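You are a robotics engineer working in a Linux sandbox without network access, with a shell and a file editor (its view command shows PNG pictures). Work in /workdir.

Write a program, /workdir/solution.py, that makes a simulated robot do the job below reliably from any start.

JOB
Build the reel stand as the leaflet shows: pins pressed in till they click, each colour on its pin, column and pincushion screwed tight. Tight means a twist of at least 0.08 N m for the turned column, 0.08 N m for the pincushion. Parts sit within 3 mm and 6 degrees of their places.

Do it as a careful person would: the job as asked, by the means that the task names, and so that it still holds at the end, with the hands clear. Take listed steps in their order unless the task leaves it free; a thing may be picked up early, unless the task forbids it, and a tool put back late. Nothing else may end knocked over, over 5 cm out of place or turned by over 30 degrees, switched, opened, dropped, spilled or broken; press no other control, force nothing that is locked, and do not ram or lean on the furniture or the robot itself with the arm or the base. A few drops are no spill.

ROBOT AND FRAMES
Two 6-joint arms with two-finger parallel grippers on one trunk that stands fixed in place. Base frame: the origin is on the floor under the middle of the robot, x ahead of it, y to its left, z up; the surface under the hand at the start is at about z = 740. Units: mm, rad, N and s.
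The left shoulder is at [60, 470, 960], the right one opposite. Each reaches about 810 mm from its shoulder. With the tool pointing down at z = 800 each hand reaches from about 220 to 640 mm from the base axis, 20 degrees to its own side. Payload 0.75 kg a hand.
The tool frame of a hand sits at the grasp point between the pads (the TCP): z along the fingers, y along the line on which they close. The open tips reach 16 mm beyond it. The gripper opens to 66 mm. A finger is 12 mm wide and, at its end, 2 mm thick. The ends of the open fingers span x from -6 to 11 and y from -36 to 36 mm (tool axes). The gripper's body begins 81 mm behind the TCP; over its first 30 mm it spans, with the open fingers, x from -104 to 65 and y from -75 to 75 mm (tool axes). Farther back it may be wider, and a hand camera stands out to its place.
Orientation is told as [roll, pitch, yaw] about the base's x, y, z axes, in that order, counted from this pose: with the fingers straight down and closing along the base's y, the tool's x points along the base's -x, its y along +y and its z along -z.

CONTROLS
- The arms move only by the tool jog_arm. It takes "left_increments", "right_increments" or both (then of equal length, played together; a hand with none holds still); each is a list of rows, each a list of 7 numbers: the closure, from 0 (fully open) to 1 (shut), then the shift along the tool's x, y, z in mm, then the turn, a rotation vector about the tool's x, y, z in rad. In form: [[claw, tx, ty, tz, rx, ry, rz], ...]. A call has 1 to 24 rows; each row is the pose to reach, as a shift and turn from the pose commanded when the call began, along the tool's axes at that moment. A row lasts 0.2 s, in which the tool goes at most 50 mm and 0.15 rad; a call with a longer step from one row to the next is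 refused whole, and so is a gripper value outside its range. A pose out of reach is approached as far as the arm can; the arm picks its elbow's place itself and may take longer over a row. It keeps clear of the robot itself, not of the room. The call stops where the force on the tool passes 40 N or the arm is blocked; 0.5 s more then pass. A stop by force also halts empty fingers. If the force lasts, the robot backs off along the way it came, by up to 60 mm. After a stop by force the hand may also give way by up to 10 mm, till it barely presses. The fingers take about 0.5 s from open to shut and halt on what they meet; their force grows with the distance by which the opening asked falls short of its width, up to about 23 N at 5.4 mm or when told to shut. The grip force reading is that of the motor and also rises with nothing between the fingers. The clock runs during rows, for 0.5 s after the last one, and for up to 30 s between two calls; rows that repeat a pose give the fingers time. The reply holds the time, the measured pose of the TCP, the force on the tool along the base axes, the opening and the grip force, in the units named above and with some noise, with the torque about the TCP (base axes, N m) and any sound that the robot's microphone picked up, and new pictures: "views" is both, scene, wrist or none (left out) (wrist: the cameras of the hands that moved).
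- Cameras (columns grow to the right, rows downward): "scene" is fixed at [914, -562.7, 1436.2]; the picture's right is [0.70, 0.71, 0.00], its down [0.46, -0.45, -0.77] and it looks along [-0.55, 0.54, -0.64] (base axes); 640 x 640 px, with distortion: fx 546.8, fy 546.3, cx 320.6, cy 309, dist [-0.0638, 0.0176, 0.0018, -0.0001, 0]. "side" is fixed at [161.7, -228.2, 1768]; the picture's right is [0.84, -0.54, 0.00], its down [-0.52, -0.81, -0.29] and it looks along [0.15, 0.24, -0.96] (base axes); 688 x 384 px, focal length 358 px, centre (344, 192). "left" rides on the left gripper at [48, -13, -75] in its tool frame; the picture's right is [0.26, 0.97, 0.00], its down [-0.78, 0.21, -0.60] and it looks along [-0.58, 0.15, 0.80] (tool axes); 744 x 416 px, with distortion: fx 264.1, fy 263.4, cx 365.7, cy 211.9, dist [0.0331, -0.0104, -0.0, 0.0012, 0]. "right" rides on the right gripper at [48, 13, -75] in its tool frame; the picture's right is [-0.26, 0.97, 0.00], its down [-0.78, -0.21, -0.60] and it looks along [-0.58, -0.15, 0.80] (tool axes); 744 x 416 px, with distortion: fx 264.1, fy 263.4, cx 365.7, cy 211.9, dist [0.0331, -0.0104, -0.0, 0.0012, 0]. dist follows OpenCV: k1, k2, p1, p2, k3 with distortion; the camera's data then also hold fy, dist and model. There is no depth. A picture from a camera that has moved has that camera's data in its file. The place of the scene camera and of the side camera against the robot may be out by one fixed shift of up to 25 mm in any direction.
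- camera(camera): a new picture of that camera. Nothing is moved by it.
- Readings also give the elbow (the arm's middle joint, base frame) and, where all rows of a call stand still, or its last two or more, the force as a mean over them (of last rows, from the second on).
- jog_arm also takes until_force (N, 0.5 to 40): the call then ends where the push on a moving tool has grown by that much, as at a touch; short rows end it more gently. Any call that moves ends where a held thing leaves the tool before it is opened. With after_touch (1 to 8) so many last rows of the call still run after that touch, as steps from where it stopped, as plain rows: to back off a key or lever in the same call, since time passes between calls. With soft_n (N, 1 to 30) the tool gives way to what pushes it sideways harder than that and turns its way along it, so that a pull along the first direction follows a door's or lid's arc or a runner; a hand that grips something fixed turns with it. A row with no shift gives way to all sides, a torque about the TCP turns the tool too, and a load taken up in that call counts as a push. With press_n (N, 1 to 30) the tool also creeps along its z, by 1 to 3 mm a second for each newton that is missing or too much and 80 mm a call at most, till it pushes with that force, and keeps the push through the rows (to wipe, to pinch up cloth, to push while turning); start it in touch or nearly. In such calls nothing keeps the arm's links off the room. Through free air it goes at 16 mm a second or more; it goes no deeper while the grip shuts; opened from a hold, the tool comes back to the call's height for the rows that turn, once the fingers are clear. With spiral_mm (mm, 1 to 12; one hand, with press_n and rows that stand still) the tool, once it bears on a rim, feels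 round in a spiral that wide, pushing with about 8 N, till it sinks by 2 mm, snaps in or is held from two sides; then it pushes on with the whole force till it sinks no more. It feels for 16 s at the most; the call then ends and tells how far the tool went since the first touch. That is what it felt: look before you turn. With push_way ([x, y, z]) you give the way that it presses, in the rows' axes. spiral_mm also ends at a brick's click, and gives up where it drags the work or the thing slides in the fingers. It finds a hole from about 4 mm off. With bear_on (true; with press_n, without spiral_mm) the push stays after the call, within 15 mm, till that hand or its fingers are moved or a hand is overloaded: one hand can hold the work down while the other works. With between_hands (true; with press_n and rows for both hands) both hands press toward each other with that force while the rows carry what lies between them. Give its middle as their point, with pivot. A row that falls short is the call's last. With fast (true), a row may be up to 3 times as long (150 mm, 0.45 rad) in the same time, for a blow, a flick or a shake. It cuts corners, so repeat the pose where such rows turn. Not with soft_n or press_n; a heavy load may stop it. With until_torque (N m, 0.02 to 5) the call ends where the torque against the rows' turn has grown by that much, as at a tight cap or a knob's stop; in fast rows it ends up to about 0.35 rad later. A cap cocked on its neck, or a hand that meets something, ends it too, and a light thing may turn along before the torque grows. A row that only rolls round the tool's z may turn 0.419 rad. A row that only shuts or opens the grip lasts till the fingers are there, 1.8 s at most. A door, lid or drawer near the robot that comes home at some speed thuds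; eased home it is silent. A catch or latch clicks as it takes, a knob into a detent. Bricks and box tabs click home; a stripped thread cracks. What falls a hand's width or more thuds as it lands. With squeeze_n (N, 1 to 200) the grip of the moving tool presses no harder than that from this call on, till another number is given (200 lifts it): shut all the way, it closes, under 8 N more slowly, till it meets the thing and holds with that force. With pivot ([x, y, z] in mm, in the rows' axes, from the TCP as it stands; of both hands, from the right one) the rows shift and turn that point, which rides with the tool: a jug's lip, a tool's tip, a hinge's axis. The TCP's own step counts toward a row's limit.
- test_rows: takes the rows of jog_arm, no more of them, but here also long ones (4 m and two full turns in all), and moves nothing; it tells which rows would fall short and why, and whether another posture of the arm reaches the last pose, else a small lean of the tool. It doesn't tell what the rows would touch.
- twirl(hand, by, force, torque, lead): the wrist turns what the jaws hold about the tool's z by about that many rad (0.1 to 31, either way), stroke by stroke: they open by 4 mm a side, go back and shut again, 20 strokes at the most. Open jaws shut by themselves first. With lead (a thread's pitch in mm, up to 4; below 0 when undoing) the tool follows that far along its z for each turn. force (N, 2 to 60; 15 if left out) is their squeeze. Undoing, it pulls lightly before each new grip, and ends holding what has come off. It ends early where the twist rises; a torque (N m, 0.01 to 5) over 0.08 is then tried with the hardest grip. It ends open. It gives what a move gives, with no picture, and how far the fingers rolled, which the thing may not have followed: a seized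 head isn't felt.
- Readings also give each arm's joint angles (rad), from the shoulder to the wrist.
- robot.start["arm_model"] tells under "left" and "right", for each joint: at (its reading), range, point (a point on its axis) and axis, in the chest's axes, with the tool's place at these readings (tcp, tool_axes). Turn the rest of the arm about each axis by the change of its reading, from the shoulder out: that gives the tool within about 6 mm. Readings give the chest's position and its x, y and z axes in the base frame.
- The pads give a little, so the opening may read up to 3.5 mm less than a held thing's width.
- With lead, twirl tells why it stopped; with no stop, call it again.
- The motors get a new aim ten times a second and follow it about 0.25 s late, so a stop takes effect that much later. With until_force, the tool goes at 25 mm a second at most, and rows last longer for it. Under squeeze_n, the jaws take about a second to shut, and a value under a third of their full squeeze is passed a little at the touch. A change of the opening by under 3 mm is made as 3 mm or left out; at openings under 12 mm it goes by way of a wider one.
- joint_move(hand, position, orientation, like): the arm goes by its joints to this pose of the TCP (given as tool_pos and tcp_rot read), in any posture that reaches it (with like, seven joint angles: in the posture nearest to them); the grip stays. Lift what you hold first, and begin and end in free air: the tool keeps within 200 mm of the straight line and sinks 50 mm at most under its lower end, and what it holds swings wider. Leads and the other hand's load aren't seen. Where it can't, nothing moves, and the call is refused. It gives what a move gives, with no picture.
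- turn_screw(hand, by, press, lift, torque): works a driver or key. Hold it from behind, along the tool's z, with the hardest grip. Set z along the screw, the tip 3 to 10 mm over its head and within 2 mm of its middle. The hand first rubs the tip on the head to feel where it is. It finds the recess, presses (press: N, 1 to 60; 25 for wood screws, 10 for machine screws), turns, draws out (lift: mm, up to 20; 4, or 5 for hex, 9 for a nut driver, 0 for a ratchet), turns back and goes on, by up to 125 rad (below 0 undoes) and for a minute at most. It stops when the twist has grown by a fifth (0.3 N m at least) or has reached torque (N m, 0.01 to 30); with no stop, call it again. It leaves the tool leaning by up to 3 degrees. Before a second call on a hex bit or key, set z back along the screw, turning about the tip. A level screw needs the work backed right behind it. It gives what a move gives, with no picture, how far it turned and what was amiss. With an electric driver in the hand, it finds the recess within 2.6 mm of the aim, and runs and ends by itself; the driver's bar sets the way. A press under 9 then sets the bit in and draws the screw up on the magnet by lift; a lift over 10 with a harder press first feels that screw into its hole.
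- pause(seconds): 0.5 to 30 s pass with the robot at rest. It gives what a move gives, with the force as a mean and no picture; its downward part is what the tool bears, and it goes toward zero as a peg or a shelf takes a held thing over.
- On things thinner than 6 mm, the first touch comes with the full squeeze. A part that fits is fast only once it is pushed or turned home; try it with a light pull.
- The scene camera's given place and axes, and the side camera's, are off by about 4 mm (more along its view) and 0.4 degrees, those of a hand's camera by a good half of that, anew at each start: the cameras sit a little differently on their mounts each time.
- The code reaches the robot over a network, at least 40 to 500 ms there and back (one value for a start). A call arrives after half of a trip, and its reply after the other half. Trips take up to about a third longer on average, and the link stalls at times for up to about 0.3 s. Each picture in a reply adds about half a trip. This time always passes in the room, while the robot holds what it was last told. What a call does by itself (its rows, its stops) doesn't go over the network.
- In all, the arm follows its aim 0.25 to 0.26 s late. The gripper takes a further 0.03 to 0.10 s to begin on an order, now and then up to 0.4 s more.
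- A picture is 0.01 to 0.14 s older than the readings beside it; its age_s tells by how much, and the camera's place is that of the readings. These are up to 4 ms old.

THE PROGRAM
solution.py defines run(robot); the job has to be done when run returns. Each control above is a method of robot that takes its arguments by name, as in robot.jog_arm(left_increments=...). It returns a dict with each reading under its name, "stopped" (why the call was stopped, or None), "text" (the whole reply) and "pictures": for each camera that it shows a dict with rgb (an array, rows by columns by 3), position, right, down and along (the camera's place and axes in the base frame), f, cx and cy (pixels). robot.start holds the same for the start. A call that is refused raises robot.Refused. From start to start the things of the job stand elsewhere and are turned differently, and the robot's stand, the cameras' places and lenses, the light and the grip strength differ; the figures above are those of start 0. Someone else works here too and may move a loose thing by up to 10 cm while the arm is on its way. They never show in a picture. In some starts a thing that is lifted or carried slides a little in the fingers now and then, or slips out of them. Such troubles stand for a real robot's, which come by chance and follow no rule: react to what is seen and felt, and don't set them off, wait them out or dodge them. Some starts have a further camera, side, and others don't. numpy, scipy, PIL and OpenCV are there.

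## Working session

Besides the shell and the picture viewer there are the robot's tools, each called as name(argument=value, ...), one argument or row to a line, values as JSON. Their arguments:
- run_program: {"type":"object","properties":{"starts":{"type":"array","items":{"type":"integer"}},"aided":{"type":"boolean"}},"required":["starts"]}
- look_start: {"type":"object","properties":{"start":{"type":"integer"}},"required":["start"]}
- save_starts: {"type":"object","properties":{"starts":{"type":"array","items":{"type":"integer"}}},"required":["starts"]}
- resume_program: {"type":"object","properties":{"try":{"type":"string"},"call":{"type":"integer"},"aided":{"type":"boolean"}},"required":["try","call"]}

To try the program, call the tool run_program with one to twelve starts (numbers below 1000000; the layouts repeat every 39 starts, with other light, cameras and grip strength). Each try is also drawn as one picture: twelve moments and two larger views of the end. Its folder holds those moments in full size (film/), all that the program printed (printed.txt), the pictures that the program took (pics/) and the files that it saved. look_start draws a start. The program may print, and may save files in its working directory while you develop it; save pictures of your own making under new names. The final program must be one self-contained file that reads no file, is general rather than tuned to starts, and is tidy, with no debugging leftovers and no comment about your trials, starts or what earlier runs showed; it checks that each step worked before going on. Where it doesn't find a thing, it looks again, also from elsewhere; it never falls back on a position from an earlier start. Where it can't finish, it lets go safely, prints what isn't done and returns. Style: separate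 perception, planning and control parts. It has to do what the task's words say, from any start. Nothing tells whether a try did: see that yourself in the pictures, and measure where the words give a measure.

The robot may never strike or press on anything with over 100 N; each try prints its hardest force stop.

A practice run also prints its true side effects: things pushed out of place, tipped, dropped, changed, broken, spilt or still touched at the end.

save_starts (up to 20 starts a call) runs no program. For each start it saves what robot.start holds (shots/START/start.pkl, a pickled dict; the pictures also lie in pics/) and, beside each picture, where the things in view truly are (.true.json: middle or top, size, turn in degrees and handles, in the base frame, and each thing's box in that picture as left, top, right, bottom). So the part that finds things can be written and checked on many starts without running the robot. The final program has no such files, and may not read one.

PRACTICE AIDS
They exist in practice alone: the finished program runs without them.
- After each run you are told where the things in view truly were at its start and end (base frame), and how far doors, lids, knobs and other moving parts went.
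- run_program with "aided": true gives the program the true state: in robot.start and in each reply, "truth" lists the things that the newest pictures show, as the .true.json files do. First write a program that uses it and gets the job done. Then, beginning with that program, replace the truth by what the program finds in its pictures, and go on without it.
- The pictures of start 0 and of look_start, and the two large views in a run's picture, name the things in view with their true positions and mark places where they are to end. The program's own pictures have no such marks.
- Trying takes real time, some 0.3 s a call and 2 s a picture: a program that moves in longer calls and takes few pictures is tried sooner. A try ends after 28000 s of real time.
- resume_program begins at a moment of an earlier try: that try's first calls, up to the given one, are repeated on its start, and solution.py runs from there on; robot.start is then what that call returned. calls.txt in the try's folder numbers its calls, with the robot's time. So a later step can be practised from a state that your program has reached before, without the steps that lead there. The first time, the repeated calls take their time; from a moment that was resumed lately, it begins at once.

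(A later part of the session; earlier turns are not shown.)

```bash
cd /workdir; cat src/a_basics.py src/e_control.py; cat src/d_planning.py
```

```text
"""Builds the reel stand with two arms.

The parts of the program: models (shapes of the parts, the hand and the arm), perception (fits the
models to pictures), planning (grips, routes and paths), control (moves the arms) and the job.

Lengths are in mm. Poses are 4x4 matrices in the board frame: its origin lies on the mat under the
middle of the stand's base, x points away from the robot, y to the robot's left and z up.
"""
import itertools
import re
from collections import Counter, namedtuple
from functools import partial

import cv2
import numpy as np
from numpy.linalg import inv
from scipy.sparse.csgraph import shortest_path
from scipy.spatial import ConvexHull
from scipy.spatial.transform import Rotation

cv2.setNumThreads(1)
UP = np.array([0., 0., 1.])
EYE = np.eye(3)


class Trouble(Exception):
    """A step did not work out."""


def rot(vector):
    return cv2.Rodrigues(np.asarray(vector, float))[0]


def rotvec(R):
    return Rotation.from_matrix(R).as_rotvec()


def norm(v):
    return np.linalg.norm(v, axis=-1)


def unit(v):
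    return v / np.maximum(norm(v), 1e-12)[..., None]


def skew(v):
    return np.cross(EYE, v)


def pose(R=EYE, p=(0, 0, 0)):
    T = np.eye(4)
    T[:3, :3], T[:3, 3] = R, p
    return T


def shift(x=0., y=0., z=0.):
    return pose(p=(x, y, z))


def spin(angle):
    return pose(rot(UP * angle))


def carry(T, points):
    return np.asarray(points, float) @ T[:3, :3].T + T[:3, 3]


def nudge(T, twist):
    """T shifted by twist[:3] and turned about its own origin by twist[3:]."""
    return pose(rot(twist[3:]) @ T[:3, :3], T[:3, 3] + twist[:3])


def twist_between(start, end):
    return np.r_[end[:3, 3] - start[:3, 3], rotvec(end[:3, :3] @ start[:3, :3].T)]


def swing(a, b):
    """The least rotation that takes the unit vector a to b."""
    axis = np.cross(a, b)
    return rot(unit(axis) * np.arctan2(norm(axis), a @ b))


def spread(shifts, turns, axes=EYE, pivot=(0, 0, 0)):
    """Covariance of a twist, from its deviations along and about the axes through a pivot."""
    A = np.block([[axes, skew(np.asarray(pivot, float)) @ axes], [np.zeros((3, 3)), axes]])
    A = A * np.r_[np.broadcast_to(shifts, 3), np.broadcast_to(turns, 3)]
    return A @ A.T


# ====================================================================================== CONTROL

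STIFFNESS = 1000 * np.array([60, 250, 200, 45, 75, 7])      # of the joints, N mm to the radian
ROWS_A_CALL, SHIFT_A_ROW, TURN_A_ROW = 24, 28., .11
STILL = np.zeros(6)


def eased(count):
    """Shares of a way, row by row, that begin and end gently."""
    steps = np.minimum(np.minimum(np.arange(count) / 2 + .4, (np.arange(count)[::-1] + .6) ** 1.5 / 5), 1)
    return np.cumsum(steps) / steps.sum()


def rows_between(a, b):
    """How many rows it takes from one pose to the other at full pace."""
    twist = twist_between(a, b)
    return max(norm(twist[:3]) / SHIFT_A_ROW, norm(twist[3:]) / TURN_A_ROW)


class Arm:
    """Moves one arm so that its soft joints come to rest where they are wanted.

    q is the posture as read, wanted the one last asked for, and aim what the motors are told for it.
    troubled lists the postures in which the present step has gone wrong. The listener is told of each
    catch that is heard, and where the pads then are.
    """

    def __init__(self, robot, name, board, listener):
        self.robot, self.name, self.side, start = robot, name, 1 if name == 'right' else -1, robot.start
        chest = pose(np.transpose(start['chest axes']), start['chest position'])
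        self.shoulder = chest @ shift(*start['arm_model'][name]['point'][1])
        self.calibration = Calibration(inv(board) @ self.shoulder, self.side)
        self.parked = inverse(pose(DOWN, (260, 40 * self.side, 40)))
        self.claw, self.load, self.in_hand, self.troubled = 0., None, None, []
        self.trim, self.arrivals, self.listener = np.zeros(6), 0, listener
        self._read(start)
        self.aim = self.wanted = self.q

    def _read(self, reply):
        R = Rotation.from_euler('xyz', reply[self.name + '_tcp_rot']).as_matrix() @ DOWN
        self.reply, self.opening = reply, reply[self.name + '_opening']
        rough = np.delete(reply[self.name + '_joint angles'], 2) * (self.side, 1, 1, self.side, 1, self.side)
        fine = inverse(inv(self.shoulder) @ pose(R, reply[self.name + '_tool_pos']))
        self.q = fine if np.abs(fine - rough).max() < .02 else rough
        for sound in re.findall('snap|click|pop', str(reply.get('heard'))):
            self.listener(sound, carry(self.tool, PAD))

    @property
    def tool(self):
        return self.calibration.tool(self.q)

    @property
    def wanted_tool(self):
        return self.calibration.tool(self.wanted)

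    @property
    def lag(self):
        """How far the pads are above where they are wanted."""
        return (self.tool - self.wanted_tool)[2] @ np.r_[PAD, 1]

    @property
    def twist(self):
        """The torque, in N m, that resists a clockwise turn about the vertical."""
        return self.reply[self.name + '_ft_torque'][2]

    def call(self, control, **arguments):
        try:
            self._read(getattr(self.robot, control)(**arguments))
        except self.robot.Refused as refusal:
            raise Trouble(f'the {self.name} arm refused: {refusal}')

    def aim_for(self, q, way=STILL):
        """The aim that brings each joint to rest at q after moving up (1), down (-1) or not at all (0)."""
        reach = norm(forward(q)[0][:2, 3]) / 1000
        sag, friction = [0, .042 * reach, .006, 0, .002, 0], [.004, .024 * reach, .004, .001, .002, .003]
        return q - sag + way * friction + self.trim

    def set_posture(self, q):
        """Goes to q by the robot's own planning, which also tells what pose is commanded."""
        T = self.shoulder @ forward(self.aim_for(q))[0]
        self.call('joint_move', hand=self.name, position=T[:3, 3].tolist(),
                  orientation=Rotation.from_matrix(T[:3, :3] @ DOWN).as_euler('xyz').tolist())
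        self.wanted, self.aim = q, self.aim_for(q)

    def send(self, aims, claws=None, look=False, **options):
        """Plays the joint aims, a row each, or more where one is too far from the last."""
        rows, before = [], self.aim
        for aim, claw in zip(aims, [self.claw] * len(aims) if claws is None else claws):
            count = int(rows_between(forward(before)[0], forward(aim)[0]) / 1.3) + 1
            rows += [(claw, between) for between in np.linspace(before, aim, count + 1)[1:]]
            before = aim
        while rows:
            now, rows = rows[:ROWS_A_CALL], rows[ROWS_A_CALL:]
            steps = [(claw, inv(forward(self.aim)[0]) @ forward(aim)[0]) for claw, aim in now]
            steps = [np.r_[claw, T[:3, 3], rotvec(T[:3, :3])].tolist() for claw, T in steps]
            self.call('jog_arm', **{self.name + '_increments': steps}, views='wrist' if look and not rows else 'none',
                      **options)
            self.claw, self.aim = now[-1]
            if self.reply['stopped'] or 'out of reach' in self.reply['text']:
                self.aim = self.wanted = self.q
                raise Trouble(f'the {self.name} arm was stopped: {self.reply["stopped"] or "out of reach"}')

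    def follow(self, path, look=False):
        """Moves through the postures of path, taking up each joint's play before it turns back."""
        path = np.vstack([self.wanted, path])
        ways = np.sign(np.diff(path, axis=0)) * (np.abs(np.diff(path, axis=0)) > 1e-5)
        ways[:, np.ptp(path, axis=0) < 1e-3] = 0
        self.wanted = path[-1]
        self.send([self.aim_for(q, way) for q, way in zip(path, [ways[0], *ways])], look=look)

    def travel(self, corners, look=False):
        """Moves briskly through the given postures."""
        self.trim, self.arrivals, self.wanted = np.zeros(6), 0, self.q
        corners = [self.q, *corners]
        dense = np.vstack([np.linspace(p, q, 12) for p, q in zip(corners, corners[1:])])
        poses = [forward(q)[0] for q in dense]
        rows = np.r_[0, np.cumsum([rows_between(a, b) + 1e-9 for a, b in zip(poses, poses[1:])])]
        at = eased(int(rows[-1]) + 4) * rows[-1]
        self.follow(np.transpose([np.interp(at, rows, joint) for joint in dense.T]), look)

    def line(self, tool, pace):
        """Postures on the straight line to this tool pose, about pace mm apart."""
        start = self.wanted_tool
        twist = twist_between(start, tool)
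        count = int(max(norm(twist[:3]) / pace, norm(twist[3:]) / .06)) + 3
        return self.checked(self.calibration.joints(np.array([nudge(start, share * twist) for share in eased(count)])))

    def around(self, axis, tool, angles, heights):
        """Postures that carry this tool pose round the vertical through the point axis."""
        path = self.calibration.joints(np.array([shift(*axis + UP * z) @ spin(angle) @ shift(*-axis) @ tool
                                                 for angle, z in zip(angles, heights)]))
        return self.checked(path)

    def checked(self, path):
        if not np.isfinite(path).all() or np.abs(np.diff(np.vstack([self.wanted, path]), axis=0)).max() > .6:
            raise Trouble(f'the {self.name} arm cannot reach there')
        return path

    def glide(self, tool, look=False, pace=10.):
        self.follow(self.line(tool, pace), look)

    def lower(self, step, expected=False):
        """Goes down by step; tells whether the hand then bears on something, which takes less to tell
        where a touch is expected."""
        lag = self.lag
        self.glide(shift(z=-step) @ self.wanted_tool, pace=2.5)
        return self.lag > 5.5 or self.lag - lag > 2 and (expected or self.lag > 2.6)

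    def approach(self, tool, back, look=False):
        """Comes slowly to a tool pose in free air, from that pose shifted by back. Every joint arrives
        from the same side each time, so what it misses by is made up for from then on."""
        end, lead_in = self.calibration.joints(tool), self.line(shift(*back) @ tool, 14)
        way = lead_in[-1] - end
        way = np.where(np.abs(way) < .006, .006, way)
        self.follow(np.vstack([lead_in[:-2], end + np.outer((1, .6, .3, .12, 0), way)]), look)
        self.arrivals += 1
        self.trim = self.trim - np.clip(self.q - end, -.015, .015) * max(1 / (self.arrivals + .3), .3)

    def hold(self, opening=None, look=False, **options):
        """Stays where it is while the fingers go to this opening."""
        claw = self.claw if opening is None else 1 - opening / FULL_OPENING
        self.send([self.aim] * 2, [claw, claw], look, **options)

    def push(self, force, look=False):
        """Stays in the wanted posture while the pads push with this force."""
        torques = self.calibration.jacobian(self.wanted, carry(self.wanted_tool, PAD))[:3].T @ force
        aim = self.aim_for(self.wanted) + torques / STIFFNESS
        self.send([(self.aim + aim) / 2, aim, aim, aim], look=look)

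    def relax(self, opening=None):
        """Stops pushing on what the hand touches, then takes the fingers to this opening."""
        self.wanted = self.q
        aim, claw = self.aim_for(self.q), self.claw if opening is None else 1 - opening / FULL_OPENING
        self.send([aim] * 4, [self.claw] * 2 + [claw] * 2)

    def retreat(self, way):
        """Backs out along the way, as far as the arm reaches, and makes sure of what is commanded."""
        self.wanted = self.q
        for share in (1, .6, .3):
            if np.isfinite(self.calibration.joints(shift(*share * way) @ self.tool)).all():
                self.glide(shift(*share * way) @ self.tool, pace=8)
                break
        self.set_posture(self.wanted)
# ===================================================================================== PLANNING

PITCHES, AZIMUTHS = np.radians(np.arange(-90, 91, 5)), np.arange(24) * np.pi / 12
FINGER_GAP = 7.         # between each open finger and the part
BACK_OFF = 45.          # the hand comes in along its fingers from this far
HEADROOM = 16.          # a carried part stops this far over what it goes on or in
CRUISE = 44.            # paths keep above this height, in case a loose part has been moved
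HOP_COST = 2.           # against the cost of awkward postures and tight places
FINGERTIPS = np.array([4.8, 0., 16.])

# One arm takes a part that it sees at seen_at with its tool at pick, and brings it to the place.
Hop = namedtuple('Hop', 'cost arm seen_at pick place')
# An arm holds a part with its tool at this pose; if it is screwed, it can turn it clockwise by arc.
Hold = namedtuple('Hold', 'cost arm tool arc')


class Place:
    """Where a part can go: at the pose local on the body holder. It enters by entry mm, and finds its
    way in from capture mm aside. There it may be screwed, or slide down to its seat by itself: the
    hand takes it in by depth mm only."""

    def __init__(self, holder, local, entry=0., capture=3., screwed=False, slides=False, name=None):
        self.holder, self.local, self.entry, self.capture = holder, local, entry, capture
        self.screwed, self.slides, self.name, self.depth = screwed, slides, name, 3.2 if slides else entry

    @property
    def T(self):
        return self.holder.T @ self.local

    @property
    def let_go(self):
        """The part's pose when the hand lets go of it."""
        return shift(z=self.entry - self.depth) @ self.T


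def strain(q, leeway=0.):
    """How awkward the postures are; infinite for those that the arm cannot or should not take."""
    waist, shoulder, elbow, forearm, pitch, roll = np.moveaxis(q, -1, 0)
    outward = norm(UPPER_ARM) * np.sin(shoulder + ELBOW_STRAIGHT) + FOREARM * np.sin(shoulder + elbow)
    slack = np.stack([(elbow - .5) / .45, (2.45 - elbow) / .3, (1.18 - shoulder) / .1, (pitch - .4) / .3,
                      (2.1 - pitch) / .2, (1.7 - abs(forearm)) / .6, (2.85 - abs(roll)) / .5,
                      (outward * np.cos(waist) - 70) / 40], -1)
    cost = (np.maximum(1 - slack, 0) ** 2).sum(-1) + .03 * roll ** 2 + .15 * forearm ** 2
    return np.where((slack > -leeway).all(-1), cost, np.inf)


def misgiving(arm, q):
    """What the postures cost for being like those in which this arm has just had trouble."""
    return sum(1.5 * np.exp(-(norm(np.nan_to_num(q) - troubled) / .4) ** 2) for troubled in arm.troubled)


def platform_gap(arm, q):
    """How far the open hand stays from the robot's own platform, both as the arm reads and truly."""
    points = np.vstack([carry(forward(q + offsets)[0], OPEN_HAND) for offsets in (0, arm.calibration.offsets)])
    return (points[:, ::2] - PLATFORM_EDGE).max(1).min()


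def tool_poses(point):
    """Tool poses, by pitch and azimuth, that have this point of the tool at the origin. A pitch above
    zero leans the fingers along the azimuth and takes the camera down."""
    return np.array([[spin(azimuth) @ pose(rot((0, -pitch, 0)) @ DOWN) @ shift(*-point) for azimuth in AZIMUTHS]
                     for pitch in PITCHES])


PINCHES = tool_poses(PAD)


def opening_for(part):
    return min(part.grip_width + 2 * FINGER_GAP, FULL_OPENING)


def aligned(T, axis):
    """T swung about its origin till its z lies along the axis."""
    return pose(swing(T[:3, 2], axis) @ T[:3, :3], T[:3, 3])


def nearest_equal(part, T, reference):
    """Of the poses that look the same as T for this part, the one nearest to the reference."""
    if part.two_way and T[:3, 2] @ reference[:3, 2] < 0:
        T = part.flipped(T)
    return T if part.keyed else pose(aligned(reference, T[:3, 2])[:3, :3], T[:3, 3])


def levelled(part, T):
    """T turned about the part's axis so that its y is level, if that makes no difference to the part."""
    across = np.cross(UP, T[:3, 2])
    if part.keyed or norm(across) < .05:
        return T
    return pose(np.c_[np.cross(unit(across), T[:3, 2]), unit(across), T[:3, 2]], T[:3, 3])


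def off_the_floor(tools, opening):
    """The tool poses, raised where the fingertips would touch the mat or the table."""
    tips = np.vstack([np.add(FINGER_TIP[:4], (0, opening / 2, 0)) * (1, side, 1) for side in (1, -1)])
    tips = tips @ np.swapaxes(tools[..., :3, :3], -1, -2) + tools[..., None, :3, 3]
    tools = tools.copy()
    tools[..., 2, 3] += np.maximum((floor_at(tips) + 1.5 - tips[..., 2]).max(-1), 0)
    return tools


def envelope(part, T):
    """A prism round the part at the pose T."""
    a = np.arange(8) * np.pi / 4
    return Hull(carry(T, [(1.06 * part.radius * np.cos(b), 1.06 * part.radius * np.sin(b), z)
                          for b in a for z in (0, part.height)]))


def clearance(tools, opening, points, load=None):
    """For each tool pose, how far the hand and its load stay from the points and the floor."""
    room = np.empty(len(tools))
    outline = [np.add(hull.corners, (0, opening / 2, 0)) * (1, side, 1) for hull in FINGER for side in (1, -1)]
    outline = np.vstack(outline + ([load.corners] if load else []))
    for i, T in enumerate(tools):
        local = carry(inv(T), points)
        near = local[norm(local) < 190]
        folded = np.c_[near[:, 0], np.abs(near[:, 1]) - opening / 2, near[:, 2]]
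        slim, bulky = carry(T, outline), carry(T, PALM_OUTLINE)
        room[i] = np.concatenate(
            [hull.distance(folded) for hull in FINGER] +
            [hull.distance(local[local[:, 2] < -30]) - 4 for hull in PALM] +
            [slim[:, 2] - floor_at(slim) + 4, bulky[:, 2] - floor_at(bulky, 20) - 4] +
            ([load.distance(near)] if load else [])).min()
    return room


def surface(bodies):
    """Points on all of the bodies that stand out above the mat."""
    return np.vstack([carry(body.T, body.skin) for body in bodies])


class Station:
    """What it costs each arm to hold a part at a place, by pitch and azimuth of the grip; or, for a part
    that is in the hand already, by azimuth alone. With leeway, more awkward grips are put up with."""

    def __init__(self, part, place, arms, points, leeway=0., in_hand=None):
        self.part, self.place, self.arms, self.points, self.leeway = part, place, arms, points, leeway
        if in_hand is None:
            self.tools = off_the_floor(place.let_go @ shift(z=part.grip_height) @ PINCHES, opening_for(part))
        else:
            self.tools = place.let_go @ np.array([[spin(a) for a in ([0] if part.keyed else AZIMUTHS)]]) @ inv(in_hand)
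        stages = (self.tools, self.tools @ shift(z=-BACK_OFF), shift(z=place.depth + HEADROOM) @ self.tools)
        camera_side, across, along = np.moveaxis(self.tools[..., 2, :3], -1, 0)
        self.joints = np.array([[arm.calibration.joints(T) for T in stages] for arm in arms])
        self.cost = (strain(self.joints, leeway).max(1) + 1.2 * np.arccos(np.clip(-along, -1, 1)) ** 2 +
                     20 * across ** 2 + 3 * np.maximum(camera_side + .1, 0) ** 2)
        self.cost[:, np.maximum(np.abs(across) - .4, along + .35) > leeway / 2] = np.inf
        self.arcs, self.checked = np.zeros(self.cost.shape), False

    def check(self):
        """Adds the cost of coming close to things, which takes longer to find."""
        opening, usable, self.checked = opening_for(self.part), np.isfinite(self.cost).any(0), True
        points = np.vstack([self.points[norm(self.points - self.place.T[:3, 3]) < 270],
                            carry(self.place.let_go, self.part.skin)])
        room, least = np.where(usable, np.inf, -1.), 2 - 5 * self.leeway
        for back in (0, 30):
            usable = room > least
            room[usable] = np.minimum(room[usable], clearance(self.tools[usable] @ shift(z=-back), opening, points))
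        self.cost = self.cost + np.where(room > least, np.maximum(1 - (room - 2) / 4.5, 0) ** 2, np.inf)
        for arm, q, cost in zip(self.arms, self.joints[:, 0], self.cost):
            usable = np.isfinite(cost)
            gaps = np.array([platform_gap(arm, posture) for posture in q[usable]])
            cost[usable] += np.where(gaps > -20 * self.leeway, np.maximum(1 - gaps / 10, 0) ** 2, np.inf)
            cost += misgiving(arm, q)
        if self.place.screwed:
            self.weigh_strokes()
        return self

    def weigh_strokes(self):
        """Lets each grip cost what the best clockwise stroke from it does."""
        q, worst, options = self.joints[:, 0], self.cost, []
        smooth = np.abs(q - np.roll(q, 1, 2)).max(-1) < .7
        for steps in range(1, 17):
            onward = np.where(np.roll(smooth, steps - 1, 2), np.roll(self.cost, steps, 2), np.inf)
            worst = np.maximum(worst, onward)
            options.append(worst + 10 / steps)
        self.cost, self.arcs = np.min(options, axis=0), (np.argmin(options, axis=0) + 1) * AZIMUTHS[1]

    @property
    def holds(self):
        """The least cost for each way of holding the part that makes a difference to it."""
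        return self.cost if self.part.keyed else self.cost.min(2, keepdims=True)

    def best(self):
        index = np.unravel_index(self.cost.argmin(), self.cost.shape)
        return Hold(self.cost[index], self.arms[index[0]], self.tools[index[1:]], self.arcs[index])


def plan_hop(part, start, goal, relays, arms, points, leeway):
    """The first hop of the cheapest route for the part to its goal: directly or by way of relays."""
    ends_up = [part.T, part.flipped(part.T)] if part.two_way else [part.T]
    starts = [Place(start.holder, inv(start.holder.T) @ levelled(part, T), start.entry) for T in ends_up]
    stations = [Station(part, place, arms, points, leeway) for place in [goal] + starts + relays]
    while True:
        holds = np.array([station.holds.ravel() for station in stations])
        hops = np.array([(holds + row).min(1) for row in holds]) + HOP_COST
        to_goal, onward = shortest_path(hops, indices=0, return_predecessors=True)
        route = [1 + to_goal[1:1 + len(starts)].argmin()]
        if not np.isfinite(to_goal[route[0]]):
            return Hop(np.inf, None, None, None, None)
        while route[-1]:
            route.append(onward[route[-1]])
        unchecked = [stations[i] for i in route if not stations[i].checked]
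        if not unchecked:
            break
        unchecked[0].check()
    first, second = stations[route[0]], stations[route[1]]
    a, p, z = np.unravel_index((first.holds + second.holds).argmin(), first.holds.shape)
    pick = first.tools[p, z if part.keyed else first.cost[a, p].argmin()]
    return Hop(to_goal[route[0]], arms[a], first.place.T, pick, second.place)


def free_spots(part, board, points):
    """Places on the mat where the part can be set down with room round it."""
    spots = [np.array([x, y, 0.]) for x in (-175, -140, -100, -20) for y in range(-300, 301, 50)]
    spots = [spot for spot in spots if norm((points - spot)[:, :2]).min() > part.radius + 28
             and spot[0] - part.radius > MAT_X[0] + 5]
    poses = [shift(*spot) @ spin(k * np.pi / 2) for spot in spots for k in range(4 if part.keyed else 1)]
    poses = [] if part.slim else poses
    if abs(part.T[2, 2]) < .5:
        lying = pose(rot((0, np.pi / 2, 0)), (-part.height / 2, 0, part.radius))
        poses += [shift(*spot) @ spin(k * np.pi / 4) @ lying for spot in spots[::3] for k in range(8)]
    return [Place(board, T) for T in poses]


def plan_press(top, arms, points):
    """The best way to set the shut fingertips on the point top from above."""
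    tools = (shift(*top) @ tool_poses(FINGERTIPS)).reshape(-1, 4, 4)
    lean, options = np.arccos(np.clip(-tools[:, 2, 2], -1, 1)), []
    for arm in arms:
        q = np.array([arm.calibration.joints(shift(z=z) @ tools) for z in (0, 20)])
        cost = strain(q).max(0) + misgiving(arm, q[0]) + 3 * np.maximum(tools[:, 2, 0], 0)
        cost = cost + np.where(lean < .62, 10 * lean ** 2, np.inf)
        options += [Hold(cost[i], arm, tools[i], 0.) for i in np.flatnonzero(np.isfinite(cost))]
    for hold in sorted(options, key=lambda hold: hold.cost):
        if clearance([shift(z=-3) @ hold.tool], 0., points)[0] > 6:
            return hold
    raise Trouble('no hand can press there')


def plan_view(arm, target, distance, points, avoid=()):
    """The cheapest posture in which the hand's camera sees the target from that far, away from the
    camera places to avoid; as (cost, joints)."""
    mount = arm.calibration.mount
    tools = (shift(*target) @ tool_poses(carry(mount, unit(np.array([0, .12, 1.])) * distance))).reshape(-1, 4, 4)
    cameras, q = tools @ mount, arm.calibration.joints(tools)
    cost = strain(q) + 3 * (np.arccos(-cameras[:, 2, 2]) - .55) ** 2 + np.where(cameras[:, 2, 2] > -.35, np.inf, 0)
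    for eye in avoid:
        cost = cost + 2 * np.exp(-(norm(cameras[:, :3, 3] - eye) / (.5 * distance)) ** 2)
    for i in np.argsort(cost)[:60]:
        if np.isfinite(cost[i]) and min(clearance([tools[i]], FULL_OPENING, points)[0], platform_gap(arm, q[i])) > 25:
            return cost[i], q[i]
    return np.inf, None


def plan_path(arm, end, opening, points, load=None):
    """Postures from the arm's own to end that keep clear of things, with the shoulder raised on the
    way no more than it takes."""
    start, raised, best = arm.q, np.array([0, -1., 0, 0, 0, 0]), (-np.inf, None)
    for a, b in sorted(itertools.product((0, .05, .12, .22, .36, .55), repeat=2), key=lambda ab: sum(ab) + max(ab)):
        corners = [start, start + a * raised, end + b * raised, end]
        path = np.vstack([np.linspace(p, q, int(norm((q - p) * (1, 1, .7, .4, .4, .2)) / .035) + 2)
                          for p, q in zip(corners, corners[1:])])
        tools = np.array([arm.calibration.tool(q) for q in path])
        room, at = clearance(tools, opening, points, load), tools[:, :3, 3]
        needed = np.minimum(room[0] - 2 + .2 * norm(at - at[0]), room[-1] - 2 + .2 * norm(at - at[-1]))
        lowest = (tools[:, 2, :3] @ np.vstack([FINGERTIPS, *([load.corners] if load else [])]).T).min(1) + at[:, 2]
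        away = np.minimum(norm((at - at[0])[:, :2]), norm((at - at[-1])[:, :2]))
        spare = min((room - np.minimum(needed, 16)).min(), np.where(away > 45, lowest - CRUISE - 10, 1).min())
        if spare > best[0]:
            best = spare, corners[1:]
        if spare > 0:
            break
    if best[0] < -8:
        raise Trouble('no free path')
    return best[1]


class Groping:
    """Where to try next for a hole, as an offset from where it is seen, given the tries that failed."""
    CELL = .2

    def __init__(self, capture):
        self.capture, self.offsets = capture, plane(*[np.arange(-30, 31) * self.CELL] * 2, 0)
        self.chance = (1 + (norm(self.offsets) / 1.6) ** 2) ** -2.5

    def failed_at(self, offset):
        self.chance *= 1 - .75 * np.exp(-(norm((self.offsets - offset)[..., :2]) / self.capture) ** 4)

    @property
    def next(self):
        worth = cv2.GaussianBlur(self.chance, (0, 0), .6 * self.capture / self.CELL)
        return self.offsets.reshape(-1, 3)[worth.argmax()]
```

```bash
cd /workdir; cat src/b_models.py
```

```text
# ======================================================================================= MODELS

COLOURS = dict(
    mat=(100, 120, 150), table=(139, 121, 101), room=(130, 130, 135), oak=(119, 88, 70),
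    walnut=(84, 63, 54), beech=(135, 116, 92), brass=(145, 120, 54), dark=(29, 16, 10),
    velvet=(90, 46, 65), red=(133, 47, 59), yellow=(162, 142, 66), green=(81, 130, 94),
    blue=(72, 110, 184), pink=(172, 95, 135), purple=(110, 85, 160), orange=(156, 99, 61),
    paper=(200, 207, 230), finger=(24, 24, 26), polished=(100, 80, 34),
    shade=(52, 50, 50), mirror=(-1, -1, -1))


class Lathe:
    """A turned solid. The profile lists (radius, height, colour up to the next point)."""

    def __init__(self, profile, at=(0, 0)):
        self.profile = np.array([point[:2] for point in profile], float)
        self.colours = np.array([COLOURS[point[2]] for point in profile[:-1]], float)
        self.at = np.array([*at, 0.])
        middle = (self.profile[:, 1].min() + self.profile[:, 1].max()) / 2
        self.centre = self.at + UP * middle
        self.radius = norm(self.profile - [0, middle]).max()
        self.steps = np.diff(self.profile, axis=0)
        self.normals = unit(self.steps[:, ::-1] * [1, -1])
        soft = ((self.normals[1:] * self.normals[:-1]).sum(1) > .8)[:, None]
        blend = unit(self.normals[1:] + self.normals[:-1])
        self.shading = np.array([np.vstack([self.normals[0], np.where(soft, blend, self.normals[1:])]),
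                                 np.vstack([np.where(soft, blend, self.normals[:-1]), self.normals[-1]])])

    def cast(self, eye, rays):
        """Distance, normal and colour where each ray first meets the solid."""
        eye = eye - self.at
        (r, z), (dr, dz) = self.profile[:-1].T, self.steps.T
        flat = np.abs(dz) < 1e-6
        slope = dr / np.where(flat, 1, dz)
        r_eye, rise = r + slope * (eye[2] - z), rays[:, 2:]
        a = (rays[:, :2] ** 2).sum(1)[:, None] - (slope * rise) ** 2
        b = (rays[:, :2] @ eye[:2])[:, None] - r_eye * slope * rise
        c = eye[:2] @ eye[:2] - r_eye ** 2
        with np.errstate(invalid='ignore', divide='ignore'):
            far = np.where(flat, (z - eye[2]) / rise, (-b - np.sign(dz) * np.sqrt(b * b - a * c)) / a)
            r_hit = np.hypot(eye[0] + far * rays[:, :1], eye[1] + far * rays[:, 1:2])
            share = np.where(flat, (r_hit - r) / dr, (eye[2] + far * rise - z) / dz)
            far = np.where((share >= 0) & (share <= 1) & (far > 0), far, np.inf)
        first, far = far.argmin(1), far.min(1)
        share = np.clip(np.nan_to_num(share[np.arange(len(far)), first]), 0, 1)[:, None]
        normal = unit((1 - share) * self.shading[0, first] + share * self.shading[1, first])
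        outward = unit(eye[:2] + np.minimum(far, 1e6)[:, None] * rays[:, :2])
        return far, np.c_[outward * normal[:, :1], normal[:, 1]], self.colours[first]

    def edges(self, eye, pitch):
        """Points and tangents along the rims and the outline, about pitch radians apart."""
        pitch *= max(norm(eye - self.centre), 40)
        eye = eye - self.at
        points, tangents = [], []
        for r, z in self.profile[self.profile[:, 0] > 0]:
            n = int(np.clip(2 * np.pi * r / pitch, 10, 90))
            a = (np.arange(n) + .5) * 2 * np.pi / n
            points.append(np.c_[r * np.cos(a), r * np.sin(a), np.full(n, z)])
            tangents.append(np.c_[-np.sin(a), np.cos(a), np.zeros(n)])
        for (r, z), (dr, dz), (nr, nz) in zip(self.profile, self.steps, self.normals):
            n = int(np.hypot(dr, dz) / pitch + .5)
            grazing = (r - (eye[2] - z) * nz / max(nr, .1)) / (norm(eye[:2]) + 1e-9)
            if nr > .1 and n and abs(grazing) < 1:
                share = (np.arange(n) + .5) / n
                for a in np.arctan2(eye[1], eye[0]) + np.arccos(grazing) * np.array([1, -1]):
                    points.append(np.c_[np.outer(r + share * dr, [np.cos(a), np.sin(a)]), z + share * dz])
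                    tangents.append(np.tile([dr * np.cos(a), dr * np.sin(a), dz], (n, 1)))
        return np.vstack(points) + self.at, unit(np.vstack(tangents))

    def skin(self):
        """Points all over the surface."""
        rings = []
        for start, step in zip(self.profile, self.steps):
            for r, z in start + np.outer(np.arange(0, 1, 1 / np.ceil(norm(step) / 7)), step):
                a = np.linspace(0, 2 * np.pi, int(r) + 3, endpoint=False)
                rings.append(np.c_[r * np.cos(a), r * np.sin(a), np.full(len(a), z)])
        return np.vstack(rings) + self.at


class Hull:
    """A convex solid, given by its corners. A vague one shows no edges to rely on."""

    def __init__(self, corners, colour='dark', vague=False):
        self.corners, self.colour, self.vague = np.array(corners, float), COLOURS[colour], vague
        hull = ConvexHull(self.corners)
        self.planes = np.unique(hull.equations.round(6), axis=0)
        self.centre = (self.corners.min(0) + self.corners.max(0)) / 2
        self.radius = norm(self.corners - self.centre).max()
        self.tops = self.corners[hull.simplices[hull.equations[:, 2] > .3]]
        self.lines = [self.corners[np.delete(face, k)] for i, face in enumerate(hull.simplices)
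                      for k, j in enumerate(hull.neighbors[i])
                      if j > i and hull.equations[i, :3] @ hull.equations[j, :3] < .999]

    def cast(self, eye, rays):
        rate = rays @ self.planes[:, :3].T
        with np.errstate(invalid='ignore', divide='ignore'):
            crossing = -(self.planes[:, :3] @ eye + self.planes[:, 3]) / rate
        enter, leave = np.where(rate < 0, crossing, -np.inf), np.where(rate >= 0, crossing, np.inf).min(1)
        far = np.where((enter.max(1) > 0) & (enter.max(1) < leave), enter.max(1), np.inf)
        return far, self.planes[enter.argmax(1), :3], np.tile(np.array(self.colour, float), (len(rays), 1))

    def edges(self, eye, pitch):
        points, tangents = [np.zeros((0, 3))], [np.zeros((0, 3))]
        for a, b in [] if self.vague else self.lines:
            way = unit(b - a)
            foot = (eye - a) @ way
            off = max(norm(eye - a - foot * way), 40)
            first, last = np.arctan(-foot / off), np.arctan((norm(b - a) - foot) / off)
            n = int((last - first) / pitch + .5)
            along = foot + off * np.tan(first + (last - first) * (np.arange(n) + .5) / max(n, 1))
            points.append(a + along[:, None] * way)
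            tangents.append(np.tile(way, (n, 1)))
        return np.vstack(points), np.vstack(tangents)

    def skin(self):
        """Points all over the faces that look upward, as far as they stand above the mat."""
        points = [np.zeros((0, 3))]
        for a, b, c in self.tops:
            for p, q in np.linspace((a, b), (c, c), int(max(norm(c - a), norm(c - b)) / 9) + 2):
                points.append(np.linspace(p, q, int(norm(q - p) / 9) + 2))
        points = np.vstack(points)
        return points[points[:, 2] > 1]

    def distance(self, points):
        """No more than each point's distance from the solid; below zero inside."""
        return (points @ self.planes[:, :3].T + self.planes[:, 3]).max(-1)


def box(xs, ys, zs, colour='dark', vague=False):
    return Hull(list(itertools.product(xs, ys, zs)), colour, vague)


class Body:
    """A rigid thing: its solids, its pose T (None while not known) and that pose's covariance."""

    def __init__(self, name, solids, T=None):
        self.name, self.solids, self.T, self.cov = name, solids, T, None
        self.skin = np.vstack([solid.skin() for solid in solids])


class Part(Body):
    """A round part. Its origin is the middle of its underside and z is its axis.

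    The pads take it at grip_height, where it is grip_width across. A two-way part may go either
    end up; a keyed one has to end at one turn about its axis. While it is missing, hint is the pose
    at which it was last seen or suspected.
    """

    def __init__(self, name, solids, grip_height, grip_width, two_way=False, keyed=False):
        super().__init__(name, solids)
        self.radius, self.height = solids[0].profile.max(0)
        self.grip_height, self.grip_width, self.two_way, self.keyed = grip_height, grip_width, two_way, keyed
        self.slim, self.can_lie = self.radius < 5, self.height > 2 * self.radius
        self.shiny, self.hint = (solids[0].colours < 0).any(), None

    @property
    def middle(self):
        return carry(self.T, UP * self.height / 2)

    def flipped(self, T):
        return T @ pose(np.diag([-1., 1., -1.]), UP * self.height)


TABLE_TOP = 740.                        # in the robot's base frame
MAT_X, MAT_Y, MAT_THICKNESS = (-204.5, 114.7), (-379.8, 379.8), 6.
BASE_TOP, BOSS_TOP, STUD_TOP, HOLDER_TOP = 15., 24.7, 27.8, 12.
SHOULDER_OF_COLUMN, TIER_TOP, PEG_CIRCLE, HUB_TOP = 76.1, 4.7, 36.8, 37.6
BRASS_PEG_TOP, WOODEN_PEG_TOP = 25.3, 17.1
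PIN_SEAT, COLUMN_SEAT, TIER_SEAT = 16.1, 16.2, 92.3      # heights of their undersides once they are home
HOLDERS = [(50, 150 + 55 * k) for k in range(4)]
EASEL_HALF_WIDTH = 212

# The leaflet's plan, as signs of x and y from the middle of the stand.
LARGE_REELS = dict(red=(-1, 1), yellow=(-1, -1), green=(1, 1), blue=(1, -1))
SMALL_REELS = dict(pink=(-1, 1), purple=(-1, -1), orange=(1, -1))
THIMBLE_CORNER = (1, 1)


def socket_at(corner):
    return np.array(corner) * 45.


def peg_at(corner):
    return np.array(corner) * PEG_CIRCLE / np.sqrt(2)


def floor_at(points, border=0.):
    """Height of the stand's base, the mat or the table under the points."""
    x, y = points[..., 0], points[..., 1]
    on_mat = (x > MAT_X[0] - border) & (x < MAT_X[1] + border) & (np.abs(y) < MAT_Y[1] + border)
    on_base = np.maximum(np.abs(x), np.abs(y)) < 70 + border
    return np.where(on_base, BASE_TOP, np.where(on_mat, 0., -MAT_THICKNESS))


def make_board():
    solids = [box(MAT_X, MAT_Y, (-MAT_THICKNESS, 0), 'mat'),
              box((-250, 520), (-900, 900), (-40, -MAT_THICKNESS), 'table', vague=True)]
    for a, b in LARGE_REELS.values():
        solids += [box((a * 71.1, a * 77.7), (b * 56.8, b * 77.7), (0, 5.8), 'beech'),
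                   box((a * 56.8, a * 71.1), (b * 71.1, b * 77.7), (0, 5.8), 'beech')]
    holder = [(9.9, 0, 'beech'), (9.9, HOLDER_TOP, 'beech'), (3.4, HOLDER_TOP, 'dark'), (3.4, .1, 'dark'), (0, .1)]
    return Body('board', solids + [Lathe(holder, at) for at in HOLDERS], pose())


def make_base():
    slab = [(a * r, b * r, z) for a, b in LARGE_REELS.values()
            for r, z in ((69.9, 0), (69.9, BASE_TOP - 1), (69.1, BASE_TOP))]
    stud = [(2.7, BASE_TOP, 'brass'), (2.7, STUD_TOP - .8, 'brass'), (1.9, STUD_TOP, 'brass'), (0, STUD_TOP)]
    boss = [(12.4, BASE_TOP, 'walnut'), (12.4, BOSS_TOP - .4, 'walnut'), (12, BOSS_TOP, 'walnut'),
            (3.33, BOSS_TOP, 'dark'), (3.33, 16, 'dark'), (0, 16)]
    plate = box((-64, -52), (-22.3, 22.3), (BASE_TOP - 1, BASE_TOP + .05), 'brass')
    bosses = [Lathe(boss, socket_at(corner)) for corner in LARGE_REELS.values()]
    return Body('base', [Hull(slab, 'oak'), plate, Lathe(stud)] + bosses, pose())


def make_easel():
    section = (0, -MAT_THICKNESS), (152, 258), (190, -MAT_THICKNESS)
    corners = [(x, y, z) for y in (-EASEL_HALF_WIDTH, EASEL_HALF_WIDTH) for x, z in section]
    return Body('easel', [Hull(corners, 'paper', vague=True)])


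def make_pin(name):
    profile = [(0, 0), (2.3, 0), (3, .7), (3, 53.9), (1.5, 57), (0, 57)]
    return Part(name, [Lathe([(*point, 'polished') for point in profile])], 25, 6)


def make_reel(colour):
    r, h, thread, label_out, label_in, bore, grip = ((16.8, 41.9, 15.7, 14.9, 4.9, 3.4, 31) if colour in LARGE_REELS
                                                     else (11.3, 27.9, 10.2, 9.5, 4.4, 3, 19))
    profile = [(bore, 0, 'beech'), (label_in, 0, colour), (label_out, 0, 'beech'), (r, 0, 'beech'),
               (r, 3.3, 'beech'), (thread, 3.3, colour), (thread, h - 3.3, 'beech'), (r, h - 3.3, 'beech'),
               (r, h, 'beech'), (label_out, h, colour), (label_in, h, 'beech'), (bore, h, 'dark'), (bore, 0)]
    return Part(colour + ' reel', [Lathe(profile)], grip, 2 * r, two_way=True)


def make_column():
    wood = [(0, 0), (13.9, 0), (13.9, 3), (10.8, 9.5), (10.7, 14.4), (8.5, 19.7), (12.25, 30.2), (12.25, 58), (8.9, 66),
            (12.8, 71.2), (12.8, SHOULDER_OF_COLUMN)]
    rod = [(2.85, SHOULDER_OF_COLUMN, 'brass'), (2.85, 122, 'brass'), (1.85, 123, 'brass'), (0, 123)]
    return Part('column', [Lathe([(*point, 'walnut') for point in wood] + rod)], 52, 24.5)


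def make_tier():
    disc = [(0, 0, 'oak'), (51.9, 0, 'oak'), (51.9, TIER_TOP, 'oak'), (10.9, TIER_TOP, 'oak'),
            (10.9, HUB_TOP, 'oak'), (3.45, HUB_TOP, 'dark'), (3.45, 1, 'dark'), (0, 1)]
    brass = [(2.3, TIER_TOP, 'brass'), (2.3, BRASS_PEG_TOP - 1, 'brass'), (1.3, BRASS_PEG_TOP, 'brass'),
             (0, BRASS_PEG_TOP)]
    wooden = [(5.8, TIER_TOP, 'beech'), (5.8, WOODEN_PEG_TOP - .7, 'beech'), (5.1, WOODEN_PEG_TOP, 'beech'),
              (0, WOODEN_PEG_TOP)]
    pegs = [Lathe(brass, peg_at(corner)) for corner in SMALL_REELS.values()] + [Lathe(wooden, peg_at(THIMBLE_CORNER))]
    return Part('upper tier', [Lathe(disc)] + pegs, 26, 22.2, keyed=True)


def make_thimble():
    profile = [(0, 3, 'shade'), (7.3, 3, 'shade'), (7.3, 0, 'mirror'), (9, 0, 'mirror'), (9, 2.1, 'mirror'),
               (8.2, 2.4, 'mirror'), (6.4, 20.2, 'mirror'), (3.6, 21.5, 'mirror'), (0, 22)]
    return Part('thimble', [Lathe(profile)], 14, 15)


def make_cushion():
    profile = [(0, 0, 'walnut'), (10.5, 0, 'walnut'), (10.5, 12, 'walnut'), (23.7, 12, 'walnut'),
               (23.7, 22.4, 'walnut'), (20.9, 22.4, 'velvet'), (22.1, 27, 'velvet'), (20.3, 30.9, 'velvet'),
               (18, 34.9, 'velvet'), (12.5, 37.4, 'velvet'), (0, 40)]
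    return Part('pincushion', [Lathe(profile)], 19.5, 47.4)


# The hand, in the tool frame. A finger's y counts from half the opening.
FULL_OPENING = 66.
PAD = np.array([4., 0., 10.])
DOWN = np.diag([-1., 1., -1.])
FINGER_TIP = [(-1.3, 0, 15.8), (10.5, 0, 16.2), (-1.3, 2.3, 15.5), (8.7, 2.4, 15.5),
              (-24.3, 6.4, -48.4), (-24.3, 27, -46), (21, 27, -46), (22, 6.4, -48)]
FINGER_KNUCKLE = [(16.3 + 11 * np.cos(a), y, -49.5 + 11 * np.sin(a))
                  for a in np.arange(12) * np.pi / 6 for y in (7, 27)]
FINGER_ROOT = list(itertools.product((-26, 18.3), (7, 28), (-81, -47.5)))
FINGER_LINES = np.array([[(9.48, 4.22, 11.29), (15.26, 16.59, -17.33)],
                         [(-2.66, .37, 11.95), (-23.19, 6.04, -45.2)],
                         [(7.33, .1, 16.22), (.95, -.04, 15.95)]])
FINGER = Hull(FINGER_TIP), Hull(FINGER_ROOT + list(itertools.product((28,), (7, 28), (-58, -40))))
PALM = (box((-104, 65), (-75, 75), (-111, -81)), box((30, 65), (-35, 35), (-81, -68)),
        Hull(list(itertools.product((-110, 70), (-75, 75), (-111,))) +
             list(itertools.product((-40, 40), (-45, 45), (-235,)))))
PALM_OUTLINE = np.vstack([np.linspace(*line, 4) for hull in PALM for line in hull.lines])
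OPEN_HAND = np.vstack([PALM_OUTLINE] + [(np.linspace(*line, 8) + (0, FULL_OPENING / 2, 0)) * (1, side, 1)
                                        for hull in FINGER for line in hull.lines for side in (1, -1)])


def make_fingers(opening, tool):
    return Body('fingers', [Hull(np.add(corners, (0, opening / 2, 0)) * (1, side, 1), 'finger', vague=True)
                            for corners in (FINGER_TIP, FINGER_KNUCKLE, FINGER_ROOT) for side in (1, -1)], tool)


def camera_mount(side):
    """The hand camera's nominal pose in the tool frame; side is 1 on the right and -1 on the left."""
    axes = [[-.2561 * side, -.7758, -.5767], [.9667, -.2055 * side, -.1528 * side], [0, -.5966, .8026]]
    return pose(Rotation.from_matrix(axes).as_matrix(), (47.72, 12.63 * side, -75.15))


# The arm, from its shoulder: waist, shoulder, elbow, forearm roll, wrist pitch and wrist roll.
UPPER_ARM, FOREARM, HAND_LENGTH = np.array([59.55, 0, 300]), 300., 199.7
ELBOW_STRAIGHT = np.arctan2(UPPER_ARM[0], UPPER_ARM[2])
FLANGE_TO_TOOL = np.array([[0, 0, 1.], [0, 1, 0], [-1, 0, 0]])
PLATFORM_EDGE = (127., -127.)           # x and z of the front edge of what the arms stand on


def forward(q):
    """The tool's pose from the shoulder, and the joints' axes and points on them."""
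    waist = rot((0, 0, q[0]))
    elbow = waist @ rot((0, q[1], 0)) @ UPPER_ARM
    forearm = waist @ rot((0, q[1] + q[2] - np.pi / 2, 0))
    wrist = elbow + FOREARM * forearm[:, 0]
    hand = forearm @ rot((q[3], 0, 0)) @ rot((0, q[4], 0))
    axes = np.array([UP, waist[:, 1], waist[:, 1], forearm[:, 0], hand[:, 1], hand[:, 0]])
    points = np.array([np.zeros(3), np.zeros(3), elbow, wrist, wrist, wrist])
    return pose(hand @ rot((q[5], 0, 0)) @ FLANGE_TO_TOOL, wrist + HAND_LENGTH * hand[:, 0]), axes, points


def inverse(T):
    """The joints that put the tool at T (one pose or a stack); not numbers where it is out of reach."""
    wrist = T[..., :3, 3] - HAND_LENGTH * T[..., :3, 2]
    upper = norm(UPPER_ARM)
    with np.errstate(invalid='ignore'):
        bend = np.arccos((norm(wrist) ** 2 - upper ** 2 - FOREARM ** 2) / (2 * upper * FOREARM))
    waist = np.arctan2(wrist[..., 1], wrist[..., 0])
    lean = (np.arctan2(norm(wrist[..., :2]), wrist[..., 2]) -
            np.arctan2(FOREARM * np.sin(bend), upper + FOREARM * np.cos(bend)))
    c, s, cw, sw = np.sin(lean + bend), -np.cos(lean + bend), np.cos(waist), np.sin(waist)
    forearm = np.stack([np.stack([cw * c, sw * c, -s], -1), np.stack([-sw, cw, 0 * cw], -1),
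                        np.stack([cw * s, sw * s, c], -1)], -2)
    M = forearm @ T[..., :3, :3] @ FLANGE_TO_TOOL.T
    return np.stack([waist, lean - ELBOW_STRAIGHT, bend + ELBOW_STRAIGHT, np.arctan2(M[..., 1, 0], -M[..., 2, 0]),
                     np.arccos(np.clip(M[..., 0, 0], -1, 1)), np.arctan2(M[..., 0, 1], M[..., 0, 2])], -1)
```

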